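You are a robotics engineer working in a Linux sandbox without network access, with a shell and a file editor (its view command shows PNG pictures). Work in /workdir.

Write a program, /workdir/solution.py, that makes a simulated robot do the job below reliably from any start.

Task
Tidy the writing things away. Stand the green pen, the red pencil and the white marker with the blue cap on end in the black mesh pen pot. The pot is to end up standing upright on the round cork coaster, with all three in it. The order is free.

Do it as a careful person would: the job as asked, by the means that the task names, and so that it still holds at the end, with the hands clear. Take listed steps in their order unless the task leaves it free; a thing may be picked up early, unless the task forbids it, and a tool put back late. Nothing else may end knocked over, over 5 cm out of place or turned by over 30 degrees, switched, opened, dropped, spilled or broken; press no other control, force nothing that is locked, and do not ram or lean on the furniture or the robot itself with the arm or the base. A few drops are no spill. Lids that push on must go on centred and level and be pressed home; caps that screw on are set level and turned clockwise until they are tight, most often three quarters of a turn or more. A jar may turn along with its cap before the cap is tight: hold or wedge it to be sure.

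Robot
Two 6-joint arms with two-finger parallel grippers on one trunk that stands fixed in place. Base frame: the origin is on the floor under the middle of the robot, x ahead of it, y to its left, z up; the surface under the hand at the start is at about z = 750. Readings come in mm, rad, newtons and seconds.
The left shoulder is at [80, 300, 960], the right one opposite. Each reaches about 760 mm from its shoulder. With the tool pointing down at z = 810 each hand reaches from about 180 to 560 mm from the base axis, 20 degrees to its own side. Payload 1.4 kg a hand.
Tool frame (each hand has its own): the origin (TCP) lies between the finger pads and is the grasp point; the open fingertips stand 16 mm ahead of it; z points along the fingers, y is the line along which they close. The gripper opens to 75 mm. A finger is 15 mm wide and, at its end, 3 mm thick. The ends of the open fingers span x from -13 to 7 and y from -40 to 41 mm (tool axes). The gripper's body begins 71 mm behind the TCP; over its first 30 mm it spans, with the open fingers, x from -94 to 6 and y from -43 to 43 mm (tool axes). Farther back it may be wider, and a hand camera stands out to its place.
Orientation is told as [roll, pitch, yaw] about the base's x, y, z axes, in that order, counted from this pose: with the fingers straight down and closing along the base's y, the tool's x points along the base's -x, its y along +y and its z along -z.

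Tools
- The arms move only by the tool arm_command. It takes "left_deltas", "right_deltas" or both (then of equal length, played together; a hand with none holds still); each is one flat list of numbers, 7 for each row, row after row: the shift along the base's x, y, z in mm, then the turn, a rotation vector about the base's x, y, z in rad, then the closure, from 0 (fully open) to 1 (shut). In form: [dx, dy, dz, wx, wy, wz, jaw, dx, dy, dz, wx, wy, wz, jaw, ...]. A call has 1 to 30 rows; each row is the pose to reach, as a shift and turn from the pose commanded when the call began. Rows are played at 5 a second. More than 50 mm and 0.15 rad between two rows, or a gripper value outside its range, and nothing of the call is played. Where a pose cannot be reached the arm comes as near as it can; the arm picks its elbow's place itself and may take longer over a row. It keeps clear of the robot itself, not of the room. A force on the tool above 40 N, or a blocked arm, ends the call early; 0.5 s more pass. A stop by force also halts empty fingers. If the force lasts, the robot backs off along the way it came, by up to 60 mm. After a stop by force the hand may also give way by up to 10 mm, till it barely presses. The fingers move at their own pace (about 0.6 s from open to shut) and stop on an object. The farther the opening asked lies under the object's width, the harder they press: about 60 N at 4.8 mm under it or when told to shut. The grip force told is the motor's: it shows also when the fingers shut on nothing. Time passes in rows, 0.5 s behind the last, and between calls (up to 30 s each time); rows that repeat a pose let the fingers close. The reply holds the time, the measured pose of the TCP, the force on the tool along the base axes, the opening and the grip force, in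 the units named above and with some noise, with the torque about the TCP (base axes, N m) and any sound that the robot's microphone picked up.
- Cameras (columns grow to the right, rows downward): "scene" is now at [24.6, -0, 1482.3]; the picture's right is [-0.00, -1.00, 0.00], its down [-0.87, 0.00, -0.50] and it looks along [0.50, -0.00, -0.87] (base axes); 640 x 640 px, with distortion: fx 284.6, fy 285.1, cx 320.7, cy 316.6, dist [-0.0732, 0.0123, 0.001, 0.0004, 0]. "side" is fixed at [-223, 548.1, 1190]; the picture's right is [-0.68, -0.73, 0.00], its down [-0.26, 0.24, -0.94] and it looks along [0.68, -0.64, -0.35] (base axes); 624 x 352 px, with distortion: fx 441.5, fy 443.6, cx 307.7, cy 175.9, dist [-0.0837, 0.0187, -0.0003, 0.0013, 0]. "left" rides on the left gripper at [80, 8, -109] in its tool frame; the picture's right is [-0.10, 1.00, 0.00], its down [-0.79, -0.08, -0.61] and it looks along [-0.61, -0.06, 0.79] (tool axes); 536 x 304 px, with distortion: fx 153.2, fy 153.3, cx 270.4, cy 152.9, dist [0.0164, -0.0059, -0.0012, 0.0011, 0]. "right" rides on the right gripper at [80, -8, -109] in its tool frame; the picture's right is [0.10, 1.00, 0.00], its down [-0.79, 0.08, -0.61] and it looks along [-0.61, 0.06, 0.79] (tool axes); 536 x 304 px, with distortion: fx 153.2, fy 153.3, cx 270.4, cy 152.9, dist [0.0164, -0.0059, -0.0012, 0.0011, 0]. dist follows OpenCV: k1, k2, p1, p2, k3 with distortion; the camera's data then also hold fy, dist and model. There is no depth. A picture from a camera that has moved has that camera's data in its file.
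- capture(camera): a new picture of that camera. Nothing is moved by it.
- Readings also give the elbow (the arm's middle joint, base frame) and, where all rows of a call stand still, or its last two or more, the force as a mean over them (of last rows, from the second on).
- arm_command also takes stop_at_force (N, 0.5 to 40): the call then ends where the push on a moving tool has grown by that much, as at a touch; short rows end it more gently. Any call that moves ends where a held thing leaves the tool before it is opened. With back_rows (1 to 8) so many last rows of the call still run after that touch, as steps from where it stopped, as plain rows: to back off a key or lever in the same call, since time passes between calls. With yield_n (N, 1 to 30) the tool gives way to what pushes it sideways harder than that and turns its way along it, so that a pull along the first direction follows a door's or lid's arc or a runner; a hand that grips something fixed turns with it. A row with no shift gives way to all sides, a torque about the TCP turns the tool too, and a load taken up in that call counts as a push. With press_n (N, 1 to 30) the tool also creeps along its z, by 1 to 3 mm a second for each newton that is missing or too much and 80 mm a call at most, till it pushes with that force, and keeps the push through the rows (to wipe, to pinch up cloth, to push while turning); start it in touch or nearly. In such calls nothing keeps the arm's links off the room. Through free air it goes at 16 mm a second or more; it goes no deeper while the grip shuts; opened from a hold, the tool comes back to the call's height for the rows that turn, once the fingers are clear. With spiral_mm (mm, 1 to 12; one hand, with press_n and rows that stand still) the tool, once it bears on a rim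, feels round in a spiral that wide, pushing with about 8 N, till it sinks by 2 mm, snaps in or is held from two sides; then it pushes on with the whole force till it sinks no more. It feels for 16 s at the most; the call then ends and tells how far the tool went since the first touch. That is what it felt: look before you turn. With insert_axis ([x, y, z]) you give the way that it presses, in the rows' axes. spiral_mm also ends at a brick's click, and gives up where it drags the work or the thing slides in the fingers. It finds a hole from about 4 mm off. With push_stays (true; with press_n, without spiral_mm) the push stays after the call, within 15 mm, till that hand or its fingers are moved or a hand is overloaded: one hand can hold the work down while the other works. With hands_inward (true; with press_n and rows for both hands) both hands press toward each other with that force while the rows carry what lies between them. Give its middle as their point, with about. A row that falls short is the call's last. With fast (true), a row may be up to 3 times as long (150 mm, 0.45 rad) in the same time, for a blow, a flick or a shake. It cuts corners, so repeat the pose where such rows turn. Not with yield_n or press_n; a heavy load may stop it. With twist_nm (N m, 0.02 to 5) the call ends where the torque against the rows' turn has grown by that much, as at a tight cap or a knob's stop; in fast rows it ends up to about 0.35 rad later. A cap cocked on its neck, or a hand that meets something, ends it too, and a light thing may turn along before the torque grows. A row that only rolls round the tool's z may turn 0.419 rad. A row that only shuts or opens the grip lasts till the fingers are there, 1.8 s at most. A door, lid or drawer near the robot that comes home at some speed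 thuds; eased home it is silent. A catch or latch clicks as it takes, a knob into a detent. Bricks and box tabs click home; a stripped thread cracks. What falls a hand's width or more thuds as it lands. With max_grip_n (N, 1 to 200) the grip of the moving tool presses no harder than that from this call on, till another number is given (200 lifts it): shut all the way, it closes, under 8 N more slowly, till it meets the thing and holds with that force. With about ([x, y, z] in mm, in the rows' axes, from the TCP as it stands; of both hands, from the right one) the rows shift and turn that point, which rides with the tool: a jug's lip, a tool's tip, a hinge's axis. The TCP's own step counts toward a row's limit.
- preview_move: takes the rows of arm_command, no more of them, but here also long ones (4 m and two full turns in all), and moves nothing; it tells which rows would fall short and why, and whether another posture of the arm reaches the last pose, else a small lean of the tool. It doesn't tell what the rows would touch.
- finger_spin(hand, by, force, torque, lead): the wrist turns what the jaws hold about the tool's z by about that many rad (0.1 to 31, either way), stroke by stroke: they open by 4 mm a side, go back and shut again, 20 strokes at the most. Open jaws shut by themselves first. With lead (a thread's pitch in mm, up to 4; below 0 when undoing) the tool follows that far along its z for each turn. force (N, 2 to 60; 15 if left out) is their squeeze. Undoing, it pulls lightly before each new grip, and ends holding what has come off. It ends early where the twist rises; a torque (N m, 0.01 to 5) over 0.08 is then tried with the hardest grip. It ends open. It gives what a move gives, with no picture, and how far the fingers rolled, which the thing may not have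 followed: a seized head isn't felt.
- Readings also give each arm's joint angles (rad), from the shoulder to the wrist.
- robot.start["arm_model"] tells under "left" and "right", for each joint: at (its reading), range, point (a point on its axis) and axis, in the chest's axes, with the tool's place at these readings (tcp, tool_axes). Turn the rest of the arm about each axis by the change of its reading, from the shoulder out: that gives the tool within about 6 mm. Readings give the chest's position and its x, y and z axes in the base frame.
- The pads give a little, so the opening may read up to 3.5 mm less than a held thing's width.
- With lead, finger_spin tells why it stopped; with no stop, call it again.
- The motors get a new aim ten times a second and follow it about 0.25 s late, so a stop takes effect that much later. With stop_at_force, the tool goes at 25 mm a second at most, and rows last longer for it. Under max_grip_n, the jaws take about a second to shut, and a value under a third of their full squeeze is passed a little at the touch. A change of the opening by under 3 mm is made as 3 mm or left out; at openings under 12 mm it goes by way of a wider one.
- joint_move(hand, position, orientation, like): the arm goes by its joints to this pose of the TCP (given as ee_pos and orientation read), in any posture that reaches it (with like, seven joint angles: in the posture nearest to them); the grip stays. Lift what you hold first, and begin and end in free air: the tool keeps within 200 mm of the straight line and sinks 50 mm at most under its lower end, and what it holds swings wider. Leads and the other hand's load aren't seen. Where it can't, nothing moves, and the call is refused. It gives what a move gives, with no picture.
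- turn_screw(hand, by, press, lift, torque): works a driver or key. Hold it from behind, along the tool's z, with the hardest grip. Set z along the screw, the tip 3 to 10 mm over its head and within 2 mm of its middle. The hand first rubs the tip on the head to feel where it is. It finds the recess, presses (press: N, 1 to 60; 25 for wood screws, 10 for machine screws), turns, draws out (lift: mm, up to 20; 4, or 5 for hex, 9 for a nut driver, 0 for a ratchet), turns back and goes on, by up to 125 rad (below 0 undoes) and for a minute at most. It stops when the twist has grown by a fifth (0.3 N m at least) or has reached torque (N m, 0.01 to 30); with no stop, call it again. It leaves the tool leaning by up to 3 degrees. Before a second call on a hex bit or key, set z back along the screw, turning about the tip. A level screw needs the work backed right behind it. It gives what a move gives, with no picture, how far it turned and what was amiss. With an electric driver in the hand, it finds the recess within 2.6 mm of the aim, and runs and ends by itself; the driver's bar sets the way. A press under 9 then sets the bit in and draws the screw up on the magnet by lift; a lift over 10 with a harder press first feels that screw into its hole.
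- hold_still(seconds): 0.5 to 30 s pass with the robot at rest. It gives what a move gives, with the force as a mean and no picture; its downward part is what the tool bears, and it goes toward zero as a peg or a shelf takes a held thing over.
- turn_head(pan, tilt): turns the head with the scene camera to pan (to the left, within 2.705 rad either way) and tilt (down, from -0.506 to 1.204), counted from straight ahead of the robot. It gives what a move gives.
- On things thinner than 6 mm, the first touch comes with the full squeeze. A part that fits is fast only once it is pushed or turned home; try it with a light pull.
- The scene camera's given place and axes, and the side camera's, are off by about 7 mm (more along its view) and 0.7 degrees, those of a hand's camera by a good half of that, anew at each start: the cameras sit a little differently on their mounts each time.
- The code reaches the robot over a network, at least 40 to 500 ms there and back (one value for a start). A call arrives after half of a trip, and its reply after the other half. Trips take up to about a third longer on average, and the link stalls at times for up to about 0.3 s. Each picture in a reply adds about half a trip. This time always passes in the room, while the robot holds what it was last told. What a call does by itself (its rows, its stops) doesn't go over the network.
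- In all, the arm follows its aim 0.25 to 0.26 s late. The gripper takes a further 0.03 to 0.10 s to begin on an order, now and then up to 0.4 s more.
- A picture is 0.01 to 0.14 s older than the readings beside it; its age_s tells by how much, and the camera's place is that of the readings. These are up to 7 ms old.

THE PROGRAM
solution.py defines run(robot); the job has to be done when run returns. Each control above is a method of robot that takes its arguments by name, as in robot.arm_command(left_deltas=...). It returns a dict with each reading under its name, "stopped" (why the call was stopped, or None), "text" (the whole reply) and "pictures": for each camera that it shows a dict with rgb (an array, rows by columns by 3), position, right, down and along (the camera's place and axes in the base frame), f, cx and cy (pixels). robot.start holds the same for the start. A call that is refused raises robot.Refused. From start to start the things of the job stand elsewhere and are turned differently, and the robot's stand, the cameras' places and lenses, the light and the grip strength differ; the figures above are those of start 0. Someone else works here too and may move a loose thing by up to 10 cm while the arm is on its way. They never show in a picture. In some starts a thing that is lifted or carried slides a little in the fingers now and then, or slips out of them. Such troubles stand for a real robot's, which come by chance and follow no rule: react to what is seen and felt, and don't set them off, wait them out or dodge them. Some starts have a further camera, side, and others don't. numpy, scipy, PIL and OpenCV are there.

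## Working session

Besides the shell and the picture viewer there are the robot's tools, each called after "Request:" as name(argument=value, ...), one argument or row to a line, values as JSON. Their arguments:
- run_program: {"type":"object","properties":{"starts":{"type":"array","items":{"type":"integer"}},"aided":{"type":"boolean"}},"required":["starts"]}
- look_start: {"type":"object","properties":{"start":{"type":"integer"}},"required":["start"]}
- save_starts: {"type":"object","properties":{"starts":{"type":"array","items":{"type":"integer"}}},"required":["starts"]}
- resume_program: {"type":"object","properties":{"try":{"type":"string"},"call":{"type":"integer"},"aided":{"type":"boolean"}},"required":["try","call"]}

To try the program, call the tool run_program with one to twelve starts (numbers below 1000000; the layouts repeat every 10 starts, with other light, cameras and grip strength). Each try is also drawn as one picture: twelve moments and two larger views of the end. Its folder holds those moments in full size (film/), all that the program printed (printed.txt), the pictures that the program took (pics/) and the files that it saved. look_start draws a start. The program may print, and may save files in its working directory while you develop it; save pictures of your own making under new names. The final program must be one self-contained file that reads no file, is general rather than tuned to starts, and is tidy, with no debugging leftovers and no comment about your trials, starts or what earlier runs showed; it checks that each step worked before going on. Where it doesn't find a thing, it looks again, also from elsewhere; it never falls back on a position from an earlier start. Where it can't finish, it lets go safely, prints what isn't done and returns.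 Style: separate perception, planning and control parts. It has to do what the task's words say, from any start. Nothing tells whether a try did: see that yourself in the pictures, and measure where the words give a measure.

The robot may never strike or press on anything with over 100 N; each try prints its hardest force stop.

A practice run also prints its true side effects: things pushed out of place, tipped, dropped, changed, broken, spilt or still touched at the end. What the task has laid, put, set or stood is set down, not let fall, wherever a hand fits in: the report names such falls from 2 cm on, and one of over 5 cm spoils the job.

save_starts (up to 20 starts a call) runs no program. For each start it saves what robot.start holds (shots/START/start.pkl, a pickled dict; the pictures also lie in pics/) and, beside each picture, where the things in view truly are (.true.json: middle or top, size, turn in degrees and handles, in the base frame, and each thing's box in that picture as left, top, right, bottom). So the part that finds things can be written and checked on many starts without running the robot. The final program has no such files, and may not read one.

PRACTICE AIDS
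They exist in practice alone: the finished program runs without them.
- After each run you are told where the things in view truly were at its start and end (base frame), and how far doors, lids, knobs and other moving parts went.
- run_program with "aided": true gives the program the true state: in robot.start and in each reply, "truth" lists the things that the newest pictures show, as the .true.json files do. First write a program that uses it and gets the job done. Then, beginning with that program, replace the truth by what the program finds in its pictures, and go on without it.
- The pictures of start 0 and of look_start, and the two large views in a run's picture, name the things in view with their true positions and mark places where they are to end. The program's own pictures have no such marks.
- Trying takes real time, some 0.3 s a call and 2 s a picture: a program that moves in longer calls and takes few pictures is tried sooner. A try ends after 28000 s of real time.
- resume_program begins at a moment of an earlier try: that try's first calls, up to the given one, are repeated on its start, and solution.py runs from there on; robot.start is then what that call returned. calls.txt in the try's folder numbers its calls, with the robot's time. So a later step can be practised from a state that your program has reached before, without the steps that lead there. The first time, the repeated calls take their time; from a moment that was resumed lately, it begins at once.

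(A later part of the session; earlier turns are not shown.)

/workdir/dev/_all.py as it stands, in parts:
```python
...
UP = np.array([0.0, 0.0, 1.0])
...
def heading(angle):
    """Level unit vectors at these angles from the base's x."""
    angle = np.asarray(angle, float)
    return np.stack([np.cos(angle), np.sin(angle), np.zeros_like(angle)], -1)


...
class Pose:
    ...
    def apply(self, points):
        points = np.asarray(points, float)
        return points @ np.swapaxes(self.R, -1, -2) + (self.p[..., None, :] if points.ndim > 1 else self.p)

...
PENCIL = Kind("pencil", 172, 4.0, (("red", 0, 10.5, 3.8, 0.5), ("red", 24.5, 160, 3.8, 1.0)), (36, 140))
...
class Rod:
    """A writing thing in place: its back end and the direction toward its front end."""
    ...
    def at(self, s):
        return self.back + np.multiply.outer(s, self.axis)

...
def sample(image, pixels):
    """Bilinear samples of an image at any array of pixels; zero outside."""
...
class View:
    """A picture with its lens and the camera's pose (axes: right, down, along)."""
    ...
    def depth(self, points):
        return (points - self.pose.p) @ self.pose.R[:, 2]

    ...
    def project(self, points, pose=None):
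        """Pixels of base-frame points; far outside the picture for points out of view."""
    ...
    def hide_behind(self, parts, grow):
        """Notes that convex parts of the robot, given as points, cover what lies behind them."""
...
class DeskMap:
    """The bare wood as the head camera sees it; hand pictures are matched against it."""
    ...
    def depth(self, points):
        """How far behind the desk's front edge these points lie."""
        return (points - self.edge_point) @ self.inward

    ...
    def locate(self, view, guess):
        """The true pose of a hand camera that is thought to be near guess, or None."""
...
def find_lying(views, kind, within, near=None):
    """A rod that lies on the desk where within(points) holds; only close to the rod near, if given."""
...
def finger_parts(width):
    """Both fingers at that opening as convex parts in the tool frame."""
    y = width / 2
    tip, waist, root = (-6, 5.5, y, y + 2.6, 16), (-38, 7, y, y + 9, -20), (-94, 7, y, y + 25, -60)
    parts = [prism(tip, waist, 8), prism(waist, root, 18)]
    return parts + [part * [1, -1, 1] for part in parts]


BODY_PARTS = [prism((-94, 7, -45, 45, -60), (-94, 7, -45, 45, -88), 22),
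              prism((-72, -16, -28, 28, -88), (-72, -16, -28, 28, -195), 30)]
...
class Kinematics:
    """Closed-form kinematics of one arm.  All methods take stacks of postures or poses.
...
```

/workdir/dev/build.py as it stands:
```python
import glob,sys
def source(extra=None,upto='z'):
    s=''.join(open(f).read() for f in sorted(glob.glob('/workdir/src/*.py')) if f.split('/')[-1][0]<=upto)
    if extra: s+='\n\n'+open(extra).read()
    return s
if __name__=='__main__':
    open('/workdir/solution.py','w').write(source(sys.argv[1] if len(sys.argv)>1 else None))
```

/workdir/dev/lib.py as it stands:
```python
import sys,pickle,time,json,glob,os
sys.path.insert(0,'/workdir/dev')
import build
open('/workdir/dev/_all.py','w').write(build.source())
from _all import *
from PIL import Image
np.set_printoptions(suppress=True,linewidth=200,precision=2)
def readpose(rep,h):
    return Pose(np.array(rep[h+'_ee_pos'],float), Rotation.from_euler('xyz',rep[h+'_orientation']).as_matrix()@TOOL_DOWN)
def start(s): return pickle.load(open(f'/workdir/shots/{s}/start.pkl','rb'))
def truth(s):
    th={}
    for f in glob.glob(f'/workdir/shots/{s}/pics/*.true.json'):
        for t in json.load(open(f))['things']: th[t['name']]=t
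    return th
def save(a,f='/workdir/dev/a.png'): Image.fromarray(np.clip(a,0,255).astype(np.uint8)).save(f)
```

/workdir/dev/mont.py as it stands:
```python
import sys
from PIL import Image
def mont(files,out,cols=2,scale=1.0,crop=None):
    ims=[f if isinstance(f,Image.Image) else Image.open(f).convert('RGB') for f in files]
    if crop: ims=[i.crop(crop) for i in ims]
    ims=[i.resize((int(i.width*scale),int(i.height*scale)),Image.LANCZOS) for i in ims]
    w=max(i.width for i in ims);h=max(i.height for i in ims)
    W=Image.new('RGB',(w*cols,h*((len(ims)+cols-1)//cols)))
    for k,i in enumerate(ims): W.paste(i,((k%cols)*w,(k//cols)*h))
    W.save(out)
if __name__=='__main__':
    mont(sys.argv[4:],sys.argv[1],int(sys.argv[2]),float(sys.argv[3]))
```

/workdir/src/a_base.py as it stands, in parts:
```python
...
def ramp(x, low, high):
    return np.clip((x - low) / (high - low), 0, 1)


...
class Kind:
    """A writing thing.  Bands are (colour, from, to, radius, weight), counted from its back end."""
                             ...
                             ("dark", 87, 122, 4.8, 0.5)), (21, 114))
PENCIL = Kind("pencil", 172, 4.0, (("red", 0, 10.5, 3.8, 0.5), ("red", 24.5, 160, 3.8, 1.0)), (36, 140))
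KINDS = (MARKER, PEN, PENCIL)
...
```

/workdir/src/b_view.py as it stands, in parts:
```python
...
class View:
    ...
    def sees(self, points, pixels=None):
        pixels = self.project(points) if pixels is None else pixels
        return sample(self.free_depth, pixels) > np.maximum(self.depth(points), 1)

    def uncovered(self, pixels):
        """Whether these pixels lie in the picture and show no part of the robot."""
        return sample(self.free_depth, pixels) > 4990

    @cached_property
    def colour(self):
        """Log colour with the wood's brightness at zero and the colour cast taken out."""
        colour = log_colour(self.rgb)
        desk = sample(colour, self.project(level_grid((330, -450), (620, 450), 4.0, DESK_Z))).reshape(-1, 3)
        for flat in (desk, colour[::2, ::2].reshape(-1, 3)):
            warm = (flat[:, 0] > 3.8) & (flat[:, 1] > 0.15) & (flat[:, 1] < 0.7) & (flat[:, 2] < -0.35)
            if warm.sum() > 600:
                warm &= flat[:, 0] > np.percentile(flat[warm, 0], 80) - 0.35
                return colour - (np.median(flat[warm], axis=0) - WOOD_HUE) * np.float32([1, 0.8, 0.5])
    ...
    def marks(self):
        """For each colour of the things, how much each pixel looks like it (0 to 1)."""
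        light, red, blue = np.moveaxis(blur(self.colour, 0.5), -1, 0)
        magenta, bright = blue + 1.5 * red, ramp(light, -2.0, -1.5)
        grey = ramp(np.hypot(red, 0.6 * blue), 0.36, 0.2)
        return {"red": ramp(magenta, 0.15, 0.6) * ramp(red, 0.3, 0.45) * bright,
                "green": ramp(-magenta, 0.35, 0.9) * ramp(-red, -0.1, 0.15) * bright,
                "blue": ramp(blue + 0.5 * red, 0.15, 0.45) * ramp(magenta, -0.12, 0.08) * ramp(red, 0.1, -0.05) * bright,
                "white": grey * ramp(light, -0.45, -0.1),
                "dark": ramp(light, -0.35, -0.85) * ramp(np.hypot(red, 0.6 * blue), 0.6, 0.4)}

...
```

View /workdir/dev/a.png

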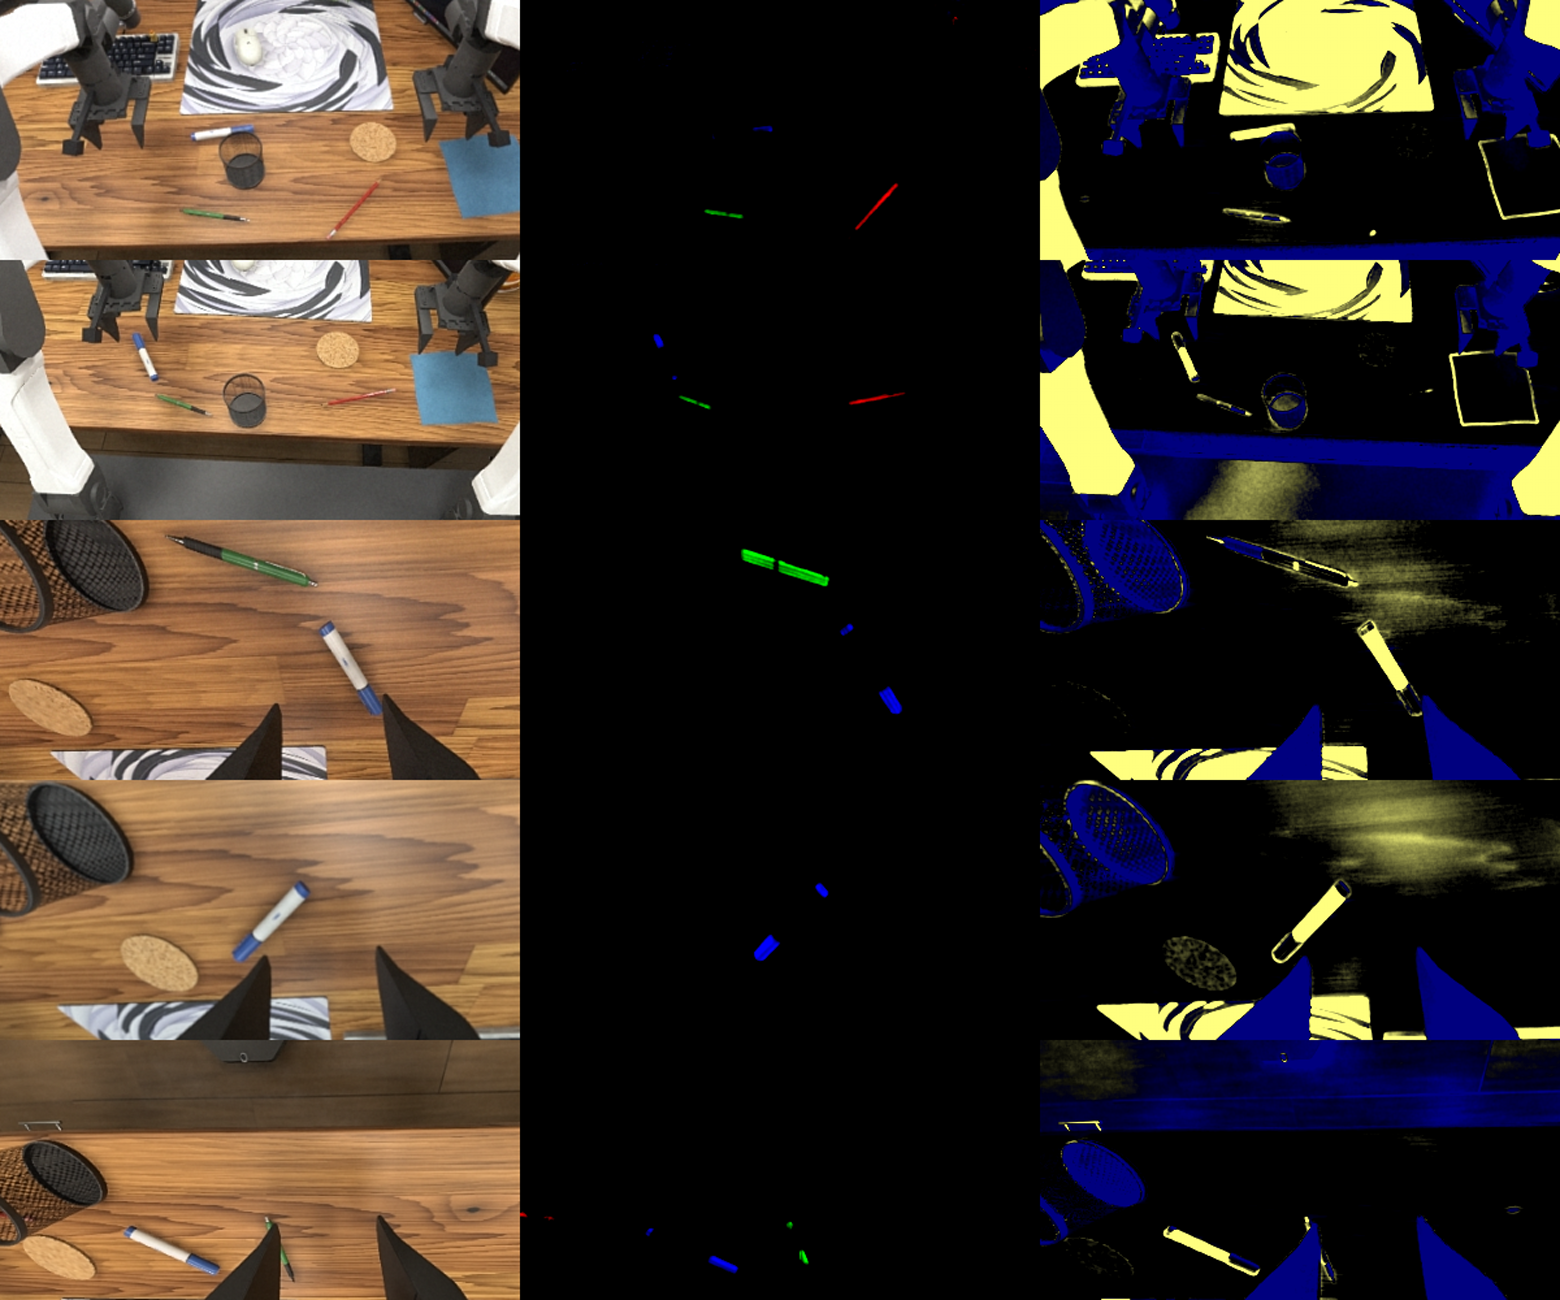

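```bash
cd /workdir/dev; cat > t11.py <<'E'
from lib import *
rows=[];prof=[]
for s in range(20):
    st=start(s);th=truth(s);sv=View(st['pictures']['scene'])
    dm=DeskMap(sv);v=View(st['pictures']['right']);T=readpose(st,'right')
    v.hide_behind([T.apply(p) for p in finger_parts(75)+BODY_PARTS],2)
    v.pose=dm.locate(v,v.pose)
    within=lambda P:(dm.depth(P)>-60)&(dm.depth(P)<420)&(np.abs(P[...,1])<520)
    r=find_lying([sv,v],PENCIL,within).rod
    if r.axis@heading(np.radians(th['pencil']['yaw']))<0: r=Rod(PENCIL,r.at(184.5),-r.axis)
    S=np.arange(-15,190,0.3);A=np.arange(-9,9,0.3)
    P=r.at(S)[None]+A[:,None,None]*np.cross(UP,r.axis)
    rows.append(np.hstack([sample(w.rgb,w.project(P)) for w in (v,sv)]))
    prof.append([sample(w.colour,w.project(r.at([5.,17.5,60,165]))) for w in (v,sv)])
save(np.vstack(rows))
prof=np.array(prof)
for k in range(2):
    for j in range(4): print(k,j,np.percentile(prof[:,k,j],[15,50,85],axis=0).T.ravel())
E
python3 t11.py
```

```text
0 0 [ 0.    0.16  0.22  0.23  0.37  0.41 -0.35 -0.32 -0.18]
0 1 [ 0.21  0.36  0.52  0.03  0.05  0.09 -0.16 -0.1  -0.06]
0 2 [-0.44 -0.31 -0.17  0.37  0.81  0.92 -0.65 -0.57 -0.27]
0 3 [-0.06  0.06  0.16  0.25  0.28  0.31 -0.56 -0.5  -0.46]
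1 0 [ 0.07  0.15  0.22  0.31  0.34  0.35 -0.43 -0.34 -0.28]
1 1 [-0.05  0.23  0.39  0.07  0.13  0.19 -0.29 -0.19 -0.12]
1 2 [-0.47 -0.37 -0.23  0.65  0.8   0.86 -0.77 -0.67 -0.57]
1 3 [-0.14 -0.02  0.06  0.29  0.32  0.37 -0.6  -0.55 -0.48]
```

View /workdir/dev/a.png

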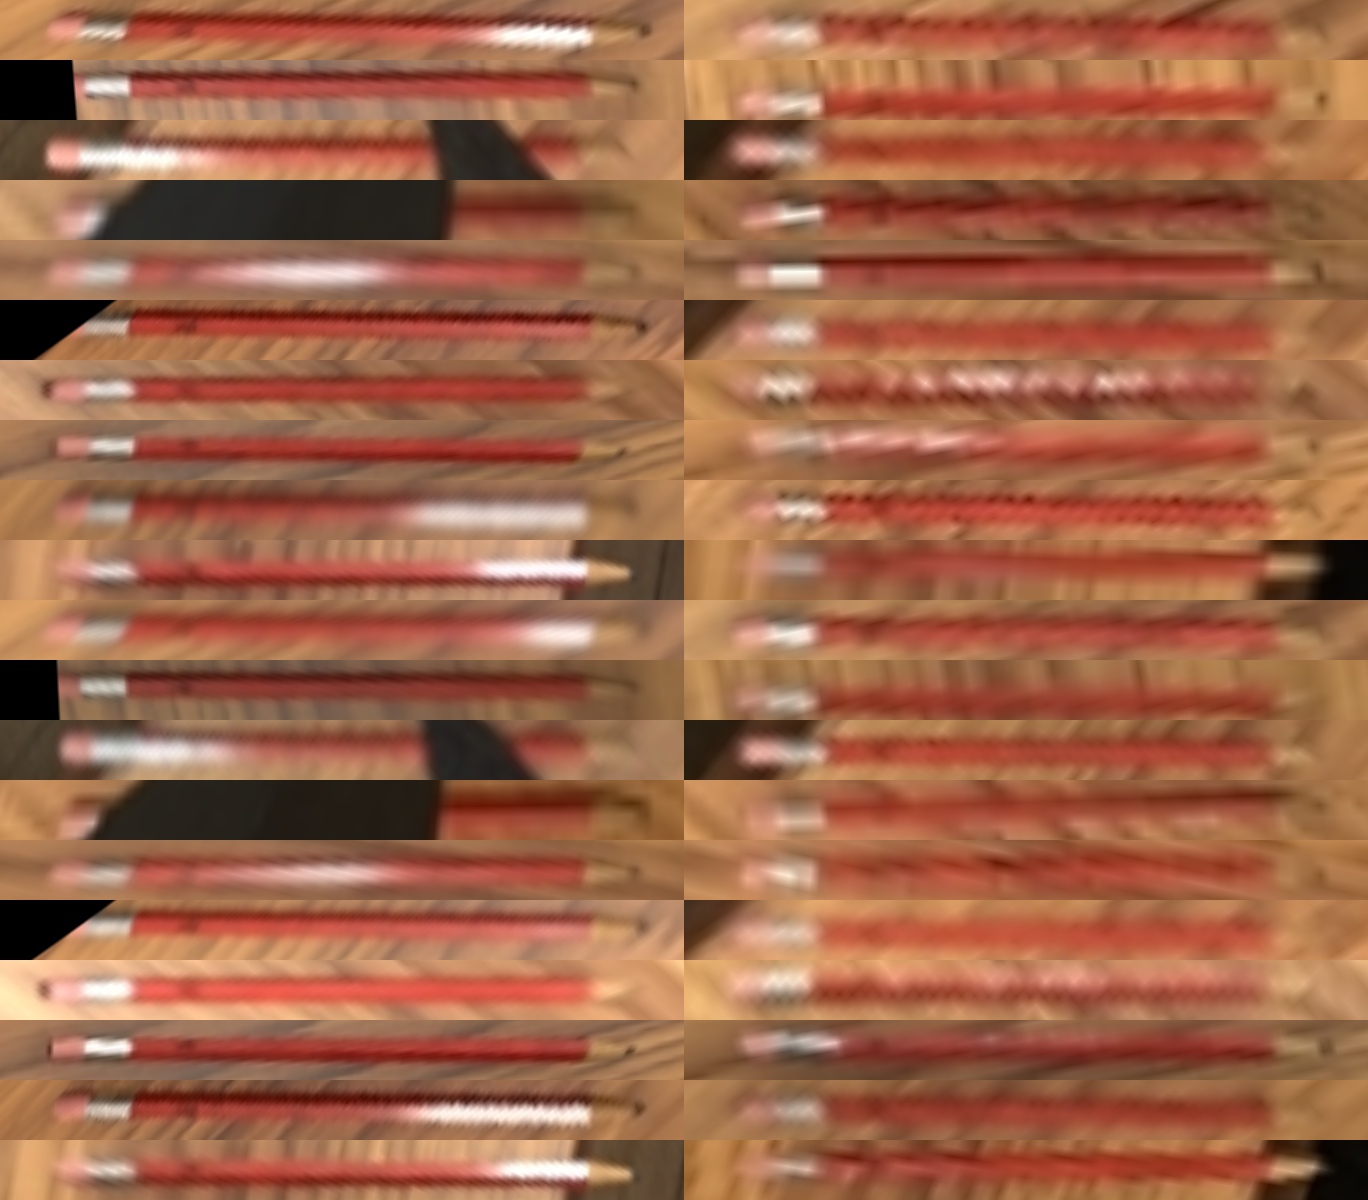

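```bash
cd /workdir; python3 - <<'E'
s=open('src/a_base.py').read()
s=s.replace('''PENCIL = Kind("pencil", 172, 4.0, (("red", 0, 10.5, 3.8, 0.5), ("red", 24.5, 160, 3.8, 1.0)), (36, 140))''','''PENCIL = Kind("pencil", 172, 4.0, (("red", 24.5, 160, 3.8, 0.7), ("shiny red", 0, 160, 3.8, 0.7),
                                   ("pink", 0, 10.5, 3.8, 1.2), ("white", 10.5, 24.5, 3.8, 1.2)), (36, 140))''')
open('src/a_base.py','w').write(s)
s=open('src/b_view.py').read()
a=s.index('        return {"red"');b=s.index("    @cached_property\n    def wood")
s=s[:a]+'''        marks = {"red": ramp(magenta, 0.15, 0.6) * ramp(red, 0.3, 0.45) * bright,
                 "pink": ramp(magenta, 0.02, 0.2) * ramp(light, -0.15, 0.05) * ramp(red, 0.12, 0.25),
                 "green": ramp(-magenta, 0.35, 0.85) * ramp(-red, -0.1, 0.15) * bright,
                 "blue": ramp(blue + 0.5 * red, 0.1, 0.35) * ramp(magenta, -0.12, 0.05) * ramp(red, 0.1, -0.05) * bright,
                 "white": grey * ramp(light, -0.35, 0.0),
                 "dark": ramp(light, -0.3, -0.75) * ramp(np.hypot(red, 0.6 * blue), 0.55, 0.35)}
        marks["shiny red"] = np.minimum(marks["red"] + marks["pink"] + marks["white"], 1)
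        return marks

'''+s[b:]
s=s.replace("grey = ramp(np.hypot(red, 0.6 * blue), 0.36, 0.2)","grey = ramp(np.hypot(red, 0.6 * blue), 0.3, 0.16)")
open('src/b_view.py','w').write(s)
E
cd dev; python3 t8.py
```

```text
0  0.83 0.86 edge 302 0 res [2.  1.1 1.  1.5 2.7] sc 1.003 yaw [-1, 0, -1] pot 1.25 co 0.67 [(153, 0.88), (85, 0.95), (152, 0.8)] t 1.2 0.8 1.2
1  0.85 0.85 edge 251 0 res [1.1 0.4 0.7 1.  0.2] sc 0.980 yaw [0, -3, 0] pot 1.19 co 0.62 [(113, 0.82), (82, 0.97), (91, 0.73)] t 1.1 0.8 1.2
2  0.80 0.81 edge 383 0 res [2.3 1.4 1.5 1.7 0.4] sc 1.004 yaw [-1, -2, 0] pot 1.23 co 0.80 [(115, 0.8), (35, 0.64), (196, 0.85)] t 0.9 0.7 1.1
3  0.87 0.79* edge 185 46 res [0.7 0.5 1.5 1.9 1. ] sc 1.010 yaw [-1, 0, 0] pot 1.06 co 0.80 [(146, 0.87), (107, 0.97), (145, 0.86)] t 0.7 0.6 1.2
4  0.86 0.77 edge 359 -1 res [5.  2.8 1.8 3.6 1.5] sc 0.984 yaw [-2, -1, -2] pot 1.24 co 0.71 [(155, 0.94), (66, 0.72), (233, 0.8)] t 0.9 0.7 1.2
5  0.81 0.85 edge 257 1 res [5.9 1.4 1.6 3.6 0.9] sc 0.991 yaw [-1, 0, 1] pot 0.97 co 0.71 [(98, 0.79), (77, 0.96), (154, 0.99)] t 1.3 0.8 1.1
6  0.78 0.81 edge 350 0 res [2.9 1.4 0.7 3.3 1.3] sc 1.001 yaw [-1, -1, 0] pot 1.05 co 0.83 [(93, 0.88), (85, 0.76), (217, 0.86)] t 0.8 0.7 1.2
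7  0.83 0.82 edge 242 0 res [1.5 0.7 2.4 3.2 0.3] sc 1.003 yaw [-1, 0, 0] pot 0.79 co 0.57 [(132, 0.95), (90, 0.95), (181, 0.9)] t 0.8 0.7 1.0
8  0.88 0.84 edge 257 0 res [1.1 0.4 1.5 1.7 0.3] sc 0.996 yaw [-1, -1, 0] pot 0.82 co 0.82 [(140, 0.88), (45, 0.98), (167, 0.61)] t 0.8 0.8 1.2
9  0.84 0.83 edge 347 0 res [2.1 0.5 2.8 3.2 2. ] sc 1.005 yaw [-2, -1, 0] pot 1.00 co 0.81 [(95, 0.66), (98, 0.98), (157, 0.84)] t 0.8 0.7 1.2
10  0.87 0.88 edge 305 1 res [1.7 1.2 0.7 1.5 2.6] sc 0.995 yaw [0, 0, 0] pot 1.24 co 0.72 [(155, 0.89), (88, 0.97), (173, 0.78)] t 0.9 0.8 1.2
11  0.86 0.83 edge 257 0 res [0.8 0.7 0.5 0.9 0.4] sc 0.970 yaw [-1, -3, -1] pot 1.21 co 0.63 [(101, 0.76), (86, 0.96), (97, 0.72)] t 0.9 0.8 1.2
12  0.82 0.79 edge 407 1 res [2.  0.9 0.6 1.  1.5] sc 1.010 yaw [0, -1, 1] pot 1.05 co 0.84 [(133, 0.82), (47, 0.85), (251, 0.85)] t 0.8 0.7 1.2
13  0.87 0.78* edge 212 45 res [2.3 1.8 1.7 2.  1.3] sc 1.003 yaw [-1, 0, 0] pot 1.02 co 0.83 [(143, 0.88), (101, 0.96), (74, 0.83)] t 0.7 0.6 1.2
14  0.82 0.79 edge 350 -1 res [4.1 2.5 1.3 2.8 0.8] sc 0.997 yaw [-2, -1, -1] pot 1.10 co 0.65 [(138, 0.89), (39, 0.66), (159, 0.8)] t 0.8 0.7 1.2
15  0.82 0.85 edge 260 1 res [5.  1.  1.9 3.3 1.2] sc 0.988 yaw [0, 0, 1] pot 1.12 co 0.71 [(93, 0.69), (65, 0.87), (122, 0.95)] t 0.9 0.8 1.1
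16  0.81 0.85 edge 344 1 res [2.1 1.  1.4 2.6 2.5] sc 0.988 yaw [0, 0, 1] pot 1.31 co 0.77 [(86, 0.9), (82, 0.76), (223, 0.95)] t 0.9 0.7 1.2
17  0.87 0.86 edge 257 0 res [1.7 1.7 1.7 2.6 0.8] sc 0.985 yaw [-1, 0, 0] pot 0.82 co 0.65 [(135, 0.95), (109, 0.99), (257, 0.98)] t 0.9 0.8 1.0
18  0.87 0.86 edge 242 0 res [1.9 1.2 0.7 1.6 0.2] sc 0.983 yaw [-1, 0, -1] pot 1.03 co 0.71 [(139, 0.88), (43, 0.97), (158, 0.75)] t 0.8 0.7 1.1
19  0.83 0.86 edge 341 0 res [2.8 0.5 3.8 3.5 2.2] sc 1.006 yaw [-1, 0, 1] pot 1.03 co 0.83 [(95, 0.66), (99, 0.98), (193, 0.88)] t 0.8 0.7 1.1
```

```bash
cd /workdir/dev; cat > t12.py <<'E'
from lib import *
for s in (0,3,7,12):
    st=start(s);th=truth(s);sv=View(st['pictures']['scene']);dm=DeskMap(sv)
    al=np.cross(UP,dm.inward)
    print(s,dm.edge_point,dm.inward)
    for n,t in th.items():
        if 'key' in n and 'keyboard' not in n: continue
        c=np.array(t.get('centre',t.get('top',[0,0,0])),float)
        if s in(0,3): print('   %-28s depth %4.0f lat %5.0f z %4.0f'%(n,dm.depth(c),c@al,c[2]),t.get('size'))
K=Kinematics(st['arm_model']['left'],st['chest position']);print(K.limits,K.upper,K.fore,K.wrist,K.tcp,K.base,K.offset)
E
python3 t12.py; cd ..; python3 dev/mont.py dev/a.png 2 1.2 shots/3/pics/000_scene.png shots/13/pics/000_scene.png shots/3/pics/000_left.png shots/3/pics/000_right.png
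```

```text
0 [302.   0.   0.] [1. 0. 0.]
   pencil                       depth   69 lat   -96 z  754 [172.0, 8.0, 8.0]
   pen pot                      depth  244 lat   120 z  799 [80.0, 80.0, 98.0]
   pen                          depth   39 lat   214 z  755 [142.0, 12.0, 10.0]
   marker pen                   depth  124 lat   228 z  759 [135.0, 20.0, 18.0]
   coaster                      depth  205 lat  -149 z  753 [100.0, 100.0, 6.0]
   microfibre cloth             depth  131 lat  -382 z  751 None
   foam windscreen              depth  408 lat   375 z 1011 [61.0, 58.0, 110.0]
   microphone                   depth  435 lat   379 z  953 None
3 [128.51 133.08   0.  ] [0.69 0.72 0.  ]
   pencil                       depth   91 lat  -528 z  754 [172.0, 8.0, 8.0]
   pen pot                      depth  107 lat  -316 z  799 [80.0, 80.0, 98.0]
   pen                          depth  155 lat  -171 z  755 [142.0, 12.0, 10.0]
   marker pen                   depth  281 lat  -167 z  759 [135.0, 20.0, 18.0]
   coaster                      depth  246 lat  -310 z  753 [100.0, 100.0, 6.0]
   microphone                   depth  453 lat    18 z  953 None
   foam windscreen              depth  426 lat    14 z 1011 [61.0, 58.0, 110.0]
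7 [242.   0.   0.] [1. 0. 0.]
12 [406.94   7.1    0.  ] [1.   0.02 0.  ]
[[-2.92 -1.44 -1.42 -1.38 -1.29 -1.96]
 [ 2.48  1.96  1.36  1.38  1.29  1.96]] 264.0358572841087 [245.03   0.    59.89] 73.99674012106027 [ 43.99   0.   166.3 ] [ 60. 300. 960.] 20.00024831707485
```

View /workdir/dev/a.png

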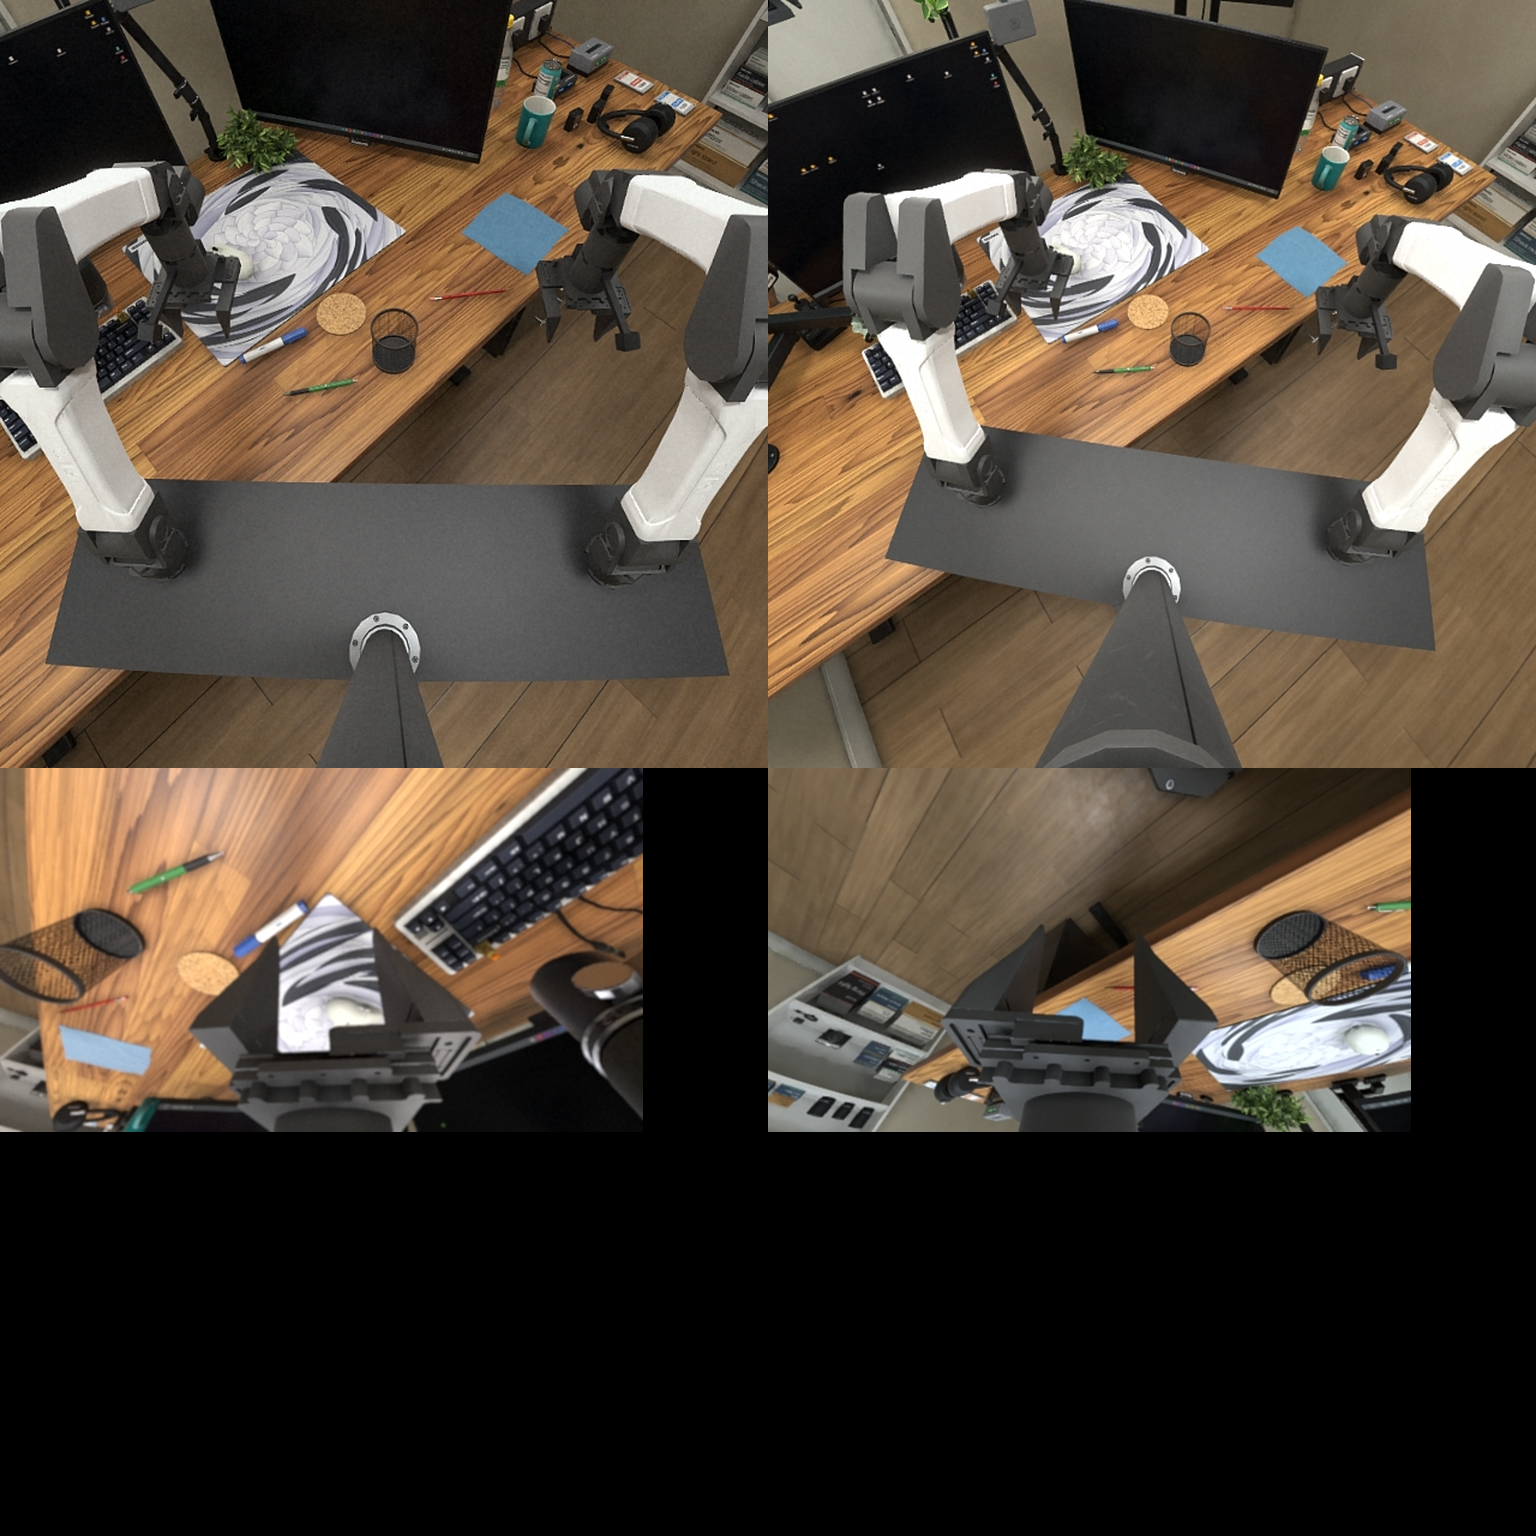

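```bash
cd /workdir; df -h . | tail -1; head -c 1500 runs/003_start0/calls.txt; ls runs/003_start0/pics | head; cat runs/003_start0/pics/$(ls runs/003_start0/pics | grep json | head -1); python3 - <<'E'
import pickle
L=pickle.load(open('/workdir/runs/003_start0/log.pkl','rb'))
for n,t,k,r in L:
    print(n,t,{a:(b if not isinstance(b,list) or len(b)<8 else len(b)) for a,b in k.items()},r.get('stopped'))
for n,t,k,r in L:
    if n=='arm_command' and 'press_n' in k: print(r['text'][:1500]);print([x for x in r]);break
E
```

```text
/dev/vda        252G  1.5G   80G   2% /
1 1.1 s turn_head
2 3.1 s arm_command
3 5.1 s arm_command
4 5.2 s capture
5 8.9 s arm_command
6 13.3 s arm_command
7 13.4 s capture
8 13.6 s capture
9 13.8 s capture
10 17.9 s arm_command
11 18.0 s capture
12 18.1 s capture
13 18.3 s capture
14 24.0 s arm_command
15 24.1 s capture
16 24.3 s capture
17 24.4 s capture
18 28.9 s arm_command
19 31.5 s arm_command
20 32.4 s arm_command
21 32.5 s capture
22 33.6 s arm_command
23 33.7 s capture
24 36.0 s arm_command
25 36.1 s capture
26 37.6 s arm_command
27 39.0 s arm_command
28 40.2 s arm_command
29 41.4 s arm_command
30 41.5 s capture
31 42.8 s arm_command
32 44.0 s arm_command
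33 45.2 s arm_command
34 46.4 s arm_command
35 47.6 s arm_command
36 48.9 s arm_command
37 49.9 s arm_command
38 51.0 s arm_command
39 51.1 s capture
40 52.1 s arm_command
41 55.2 s arm_command
42 55.3 s capture
000_left.json
000_left.png
000_right.json
000_right.png
000_scene.json
000_scene.png
000_side.json
000_side.png
005_scene.json
005_scene.png
{"position": [317.9, 310.8, 994.6], "right": [0.0955, 0.9954, 0.0059], "down": [0.7806, -0.0786, 0.6201], "along": [0.6178, -0.0546, -0.7845], "f": 153.2, "cx": 270.4, "cy": 152.9, "fy": 153.3, "dist": [0.0164, -0.0059, -0.0012, 0.0011, 0], "model": "radial", "age_s": 0.031}turn_head  {'pan': 0, 'tilt': 1.05} None
arm_command  {'left_deltas': 49} None
arm_command  {'right_deltas': 49} None
capture  {'camera': 'scene'} None
arm_command  {'left_deltas': 105} None
arm_command  {'right_deltas': 133} None
capture side {'camera': 'left'} None
capture side {'camera': 'right'} None
capture side {'camera': 'scene'} None
arm_command  {'left_deltas': 119} None
capture front {'camera': 'left'} None
capture front {'camera': 'right'} None
capture front {'camera': 'scene'} None
arm_command  {'left_deltas': 175} None
capture back {'camera': 'left'} None
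capture back {'camera': 'right'} None
capture back {'camera': 'scene'} None
arm_command  {'right_deltas': 133} None
arm_command  {'left_deltas': 70} None
arm_command  {'left_deltas': 14} None
capture  {'camera': 'left'} None
arm_command  {'left_deltas': 14} None
capture  {'camera': 'left'} None
arm_command  {'left_deltas': 56, 'press_n': 2} None
capture  {'camera': 'left'} None
arm_command  {'left_deltas': 28} None
arm_command  {'left_deltas': 21} None
arm_command  {'left_deltas': 21} None
arm_command  {'left_deltas': 21} None
capture  {'camera': 'left'} None
arm_command  {'left_deltas': 21} None
arm_command  {'left_deltas': 21} None
arm_command  {'left_deltas': 21} None
arm_command  {'left_deltas': 21} None
arm_command  {'left_deltas': 21} None
arm_command  {'left_deltas': 21} None
arm_command  {'left_deltas': 14} None
arm_command  {'left_deltas': 63, 'stop_at_force': 4} stopped in row 2 (left hand): the force on the tool changed by as much as was asked; the commanded pose now lies on the row's line, as far along as the tool got
capture  {'camera': 'left'} None
arm_command  {'left_deltas': 14} None
arm_command  {'left_deltas': 84, 'press_n': 2, 'insert_axis': [0, 0, -1]} None
capture  {'camera': 'left'} None
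clock: 36.0
left_ee_pos: [387.3, 65.5, 768.5]
left_orientation: [0.016, 0.389, 0.008]
left_ft_force: [8.6, -2.9, 2.1]
left_mean force: [8.07, -3.36, 0.3]
left_torque: [0.02, 0.0, 0.01]
left_gripper_width: 30.1
left_finger_force: 0.2
left_joint angles: [0.501, 1.274, 0.0, 0.785, 1.433, 1.4, 0.476]
left_elbow: [298.9, 168.8, 1036.9]
right_ee_pos: [300.1, -395.0, 951.2]
right_orientation: [0.0, -0.012, 0.016]
right_ft_force: [-2.3, 1.4, -0.5]
right_mean force: [-1.96, 1.44, -0.99]
right_torque: [0.02, -0.01, 0.01]
right_gripper_width: 75.0
right_finger_force: 0.0
right_joint angles: [-0.323, 0.099, 0.0, 1.834, 1.197, 1.567, -0.339]
right_elbow: [103.8, -315.1, 1223.0]
left joints allow a turn about the tool's z of: [2.618, -1.571]
chest position: [0.1, -0.1, 959.7]
chest axes: [[1.0, 0.0, 0.0], [0.0, 1.0, 0.0], [0.0, 0.0, 1.0]]
head pan, tilt: [0.0, 1.049]
['stopped', 'text', 'clock', 'left_ee_pos', 'left_orientation', 'left_ft_force', 'left_mean force', 'left_torque', 'left_gripper_width', 'left_finger_force', 'left_joint angles', 'left_elbow', 'right_ee_pos', 'right_orientation', 'right_ft_force', 'right_mean force', 'right_torque', 'right_gripper_width', 'right_finger_force', 'right_joint angles', 'right_elbow', "left joints allow a turn about the tool's z of", 'chest position', 'chest axes', 'head pan, tilt', 'pictures']
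```

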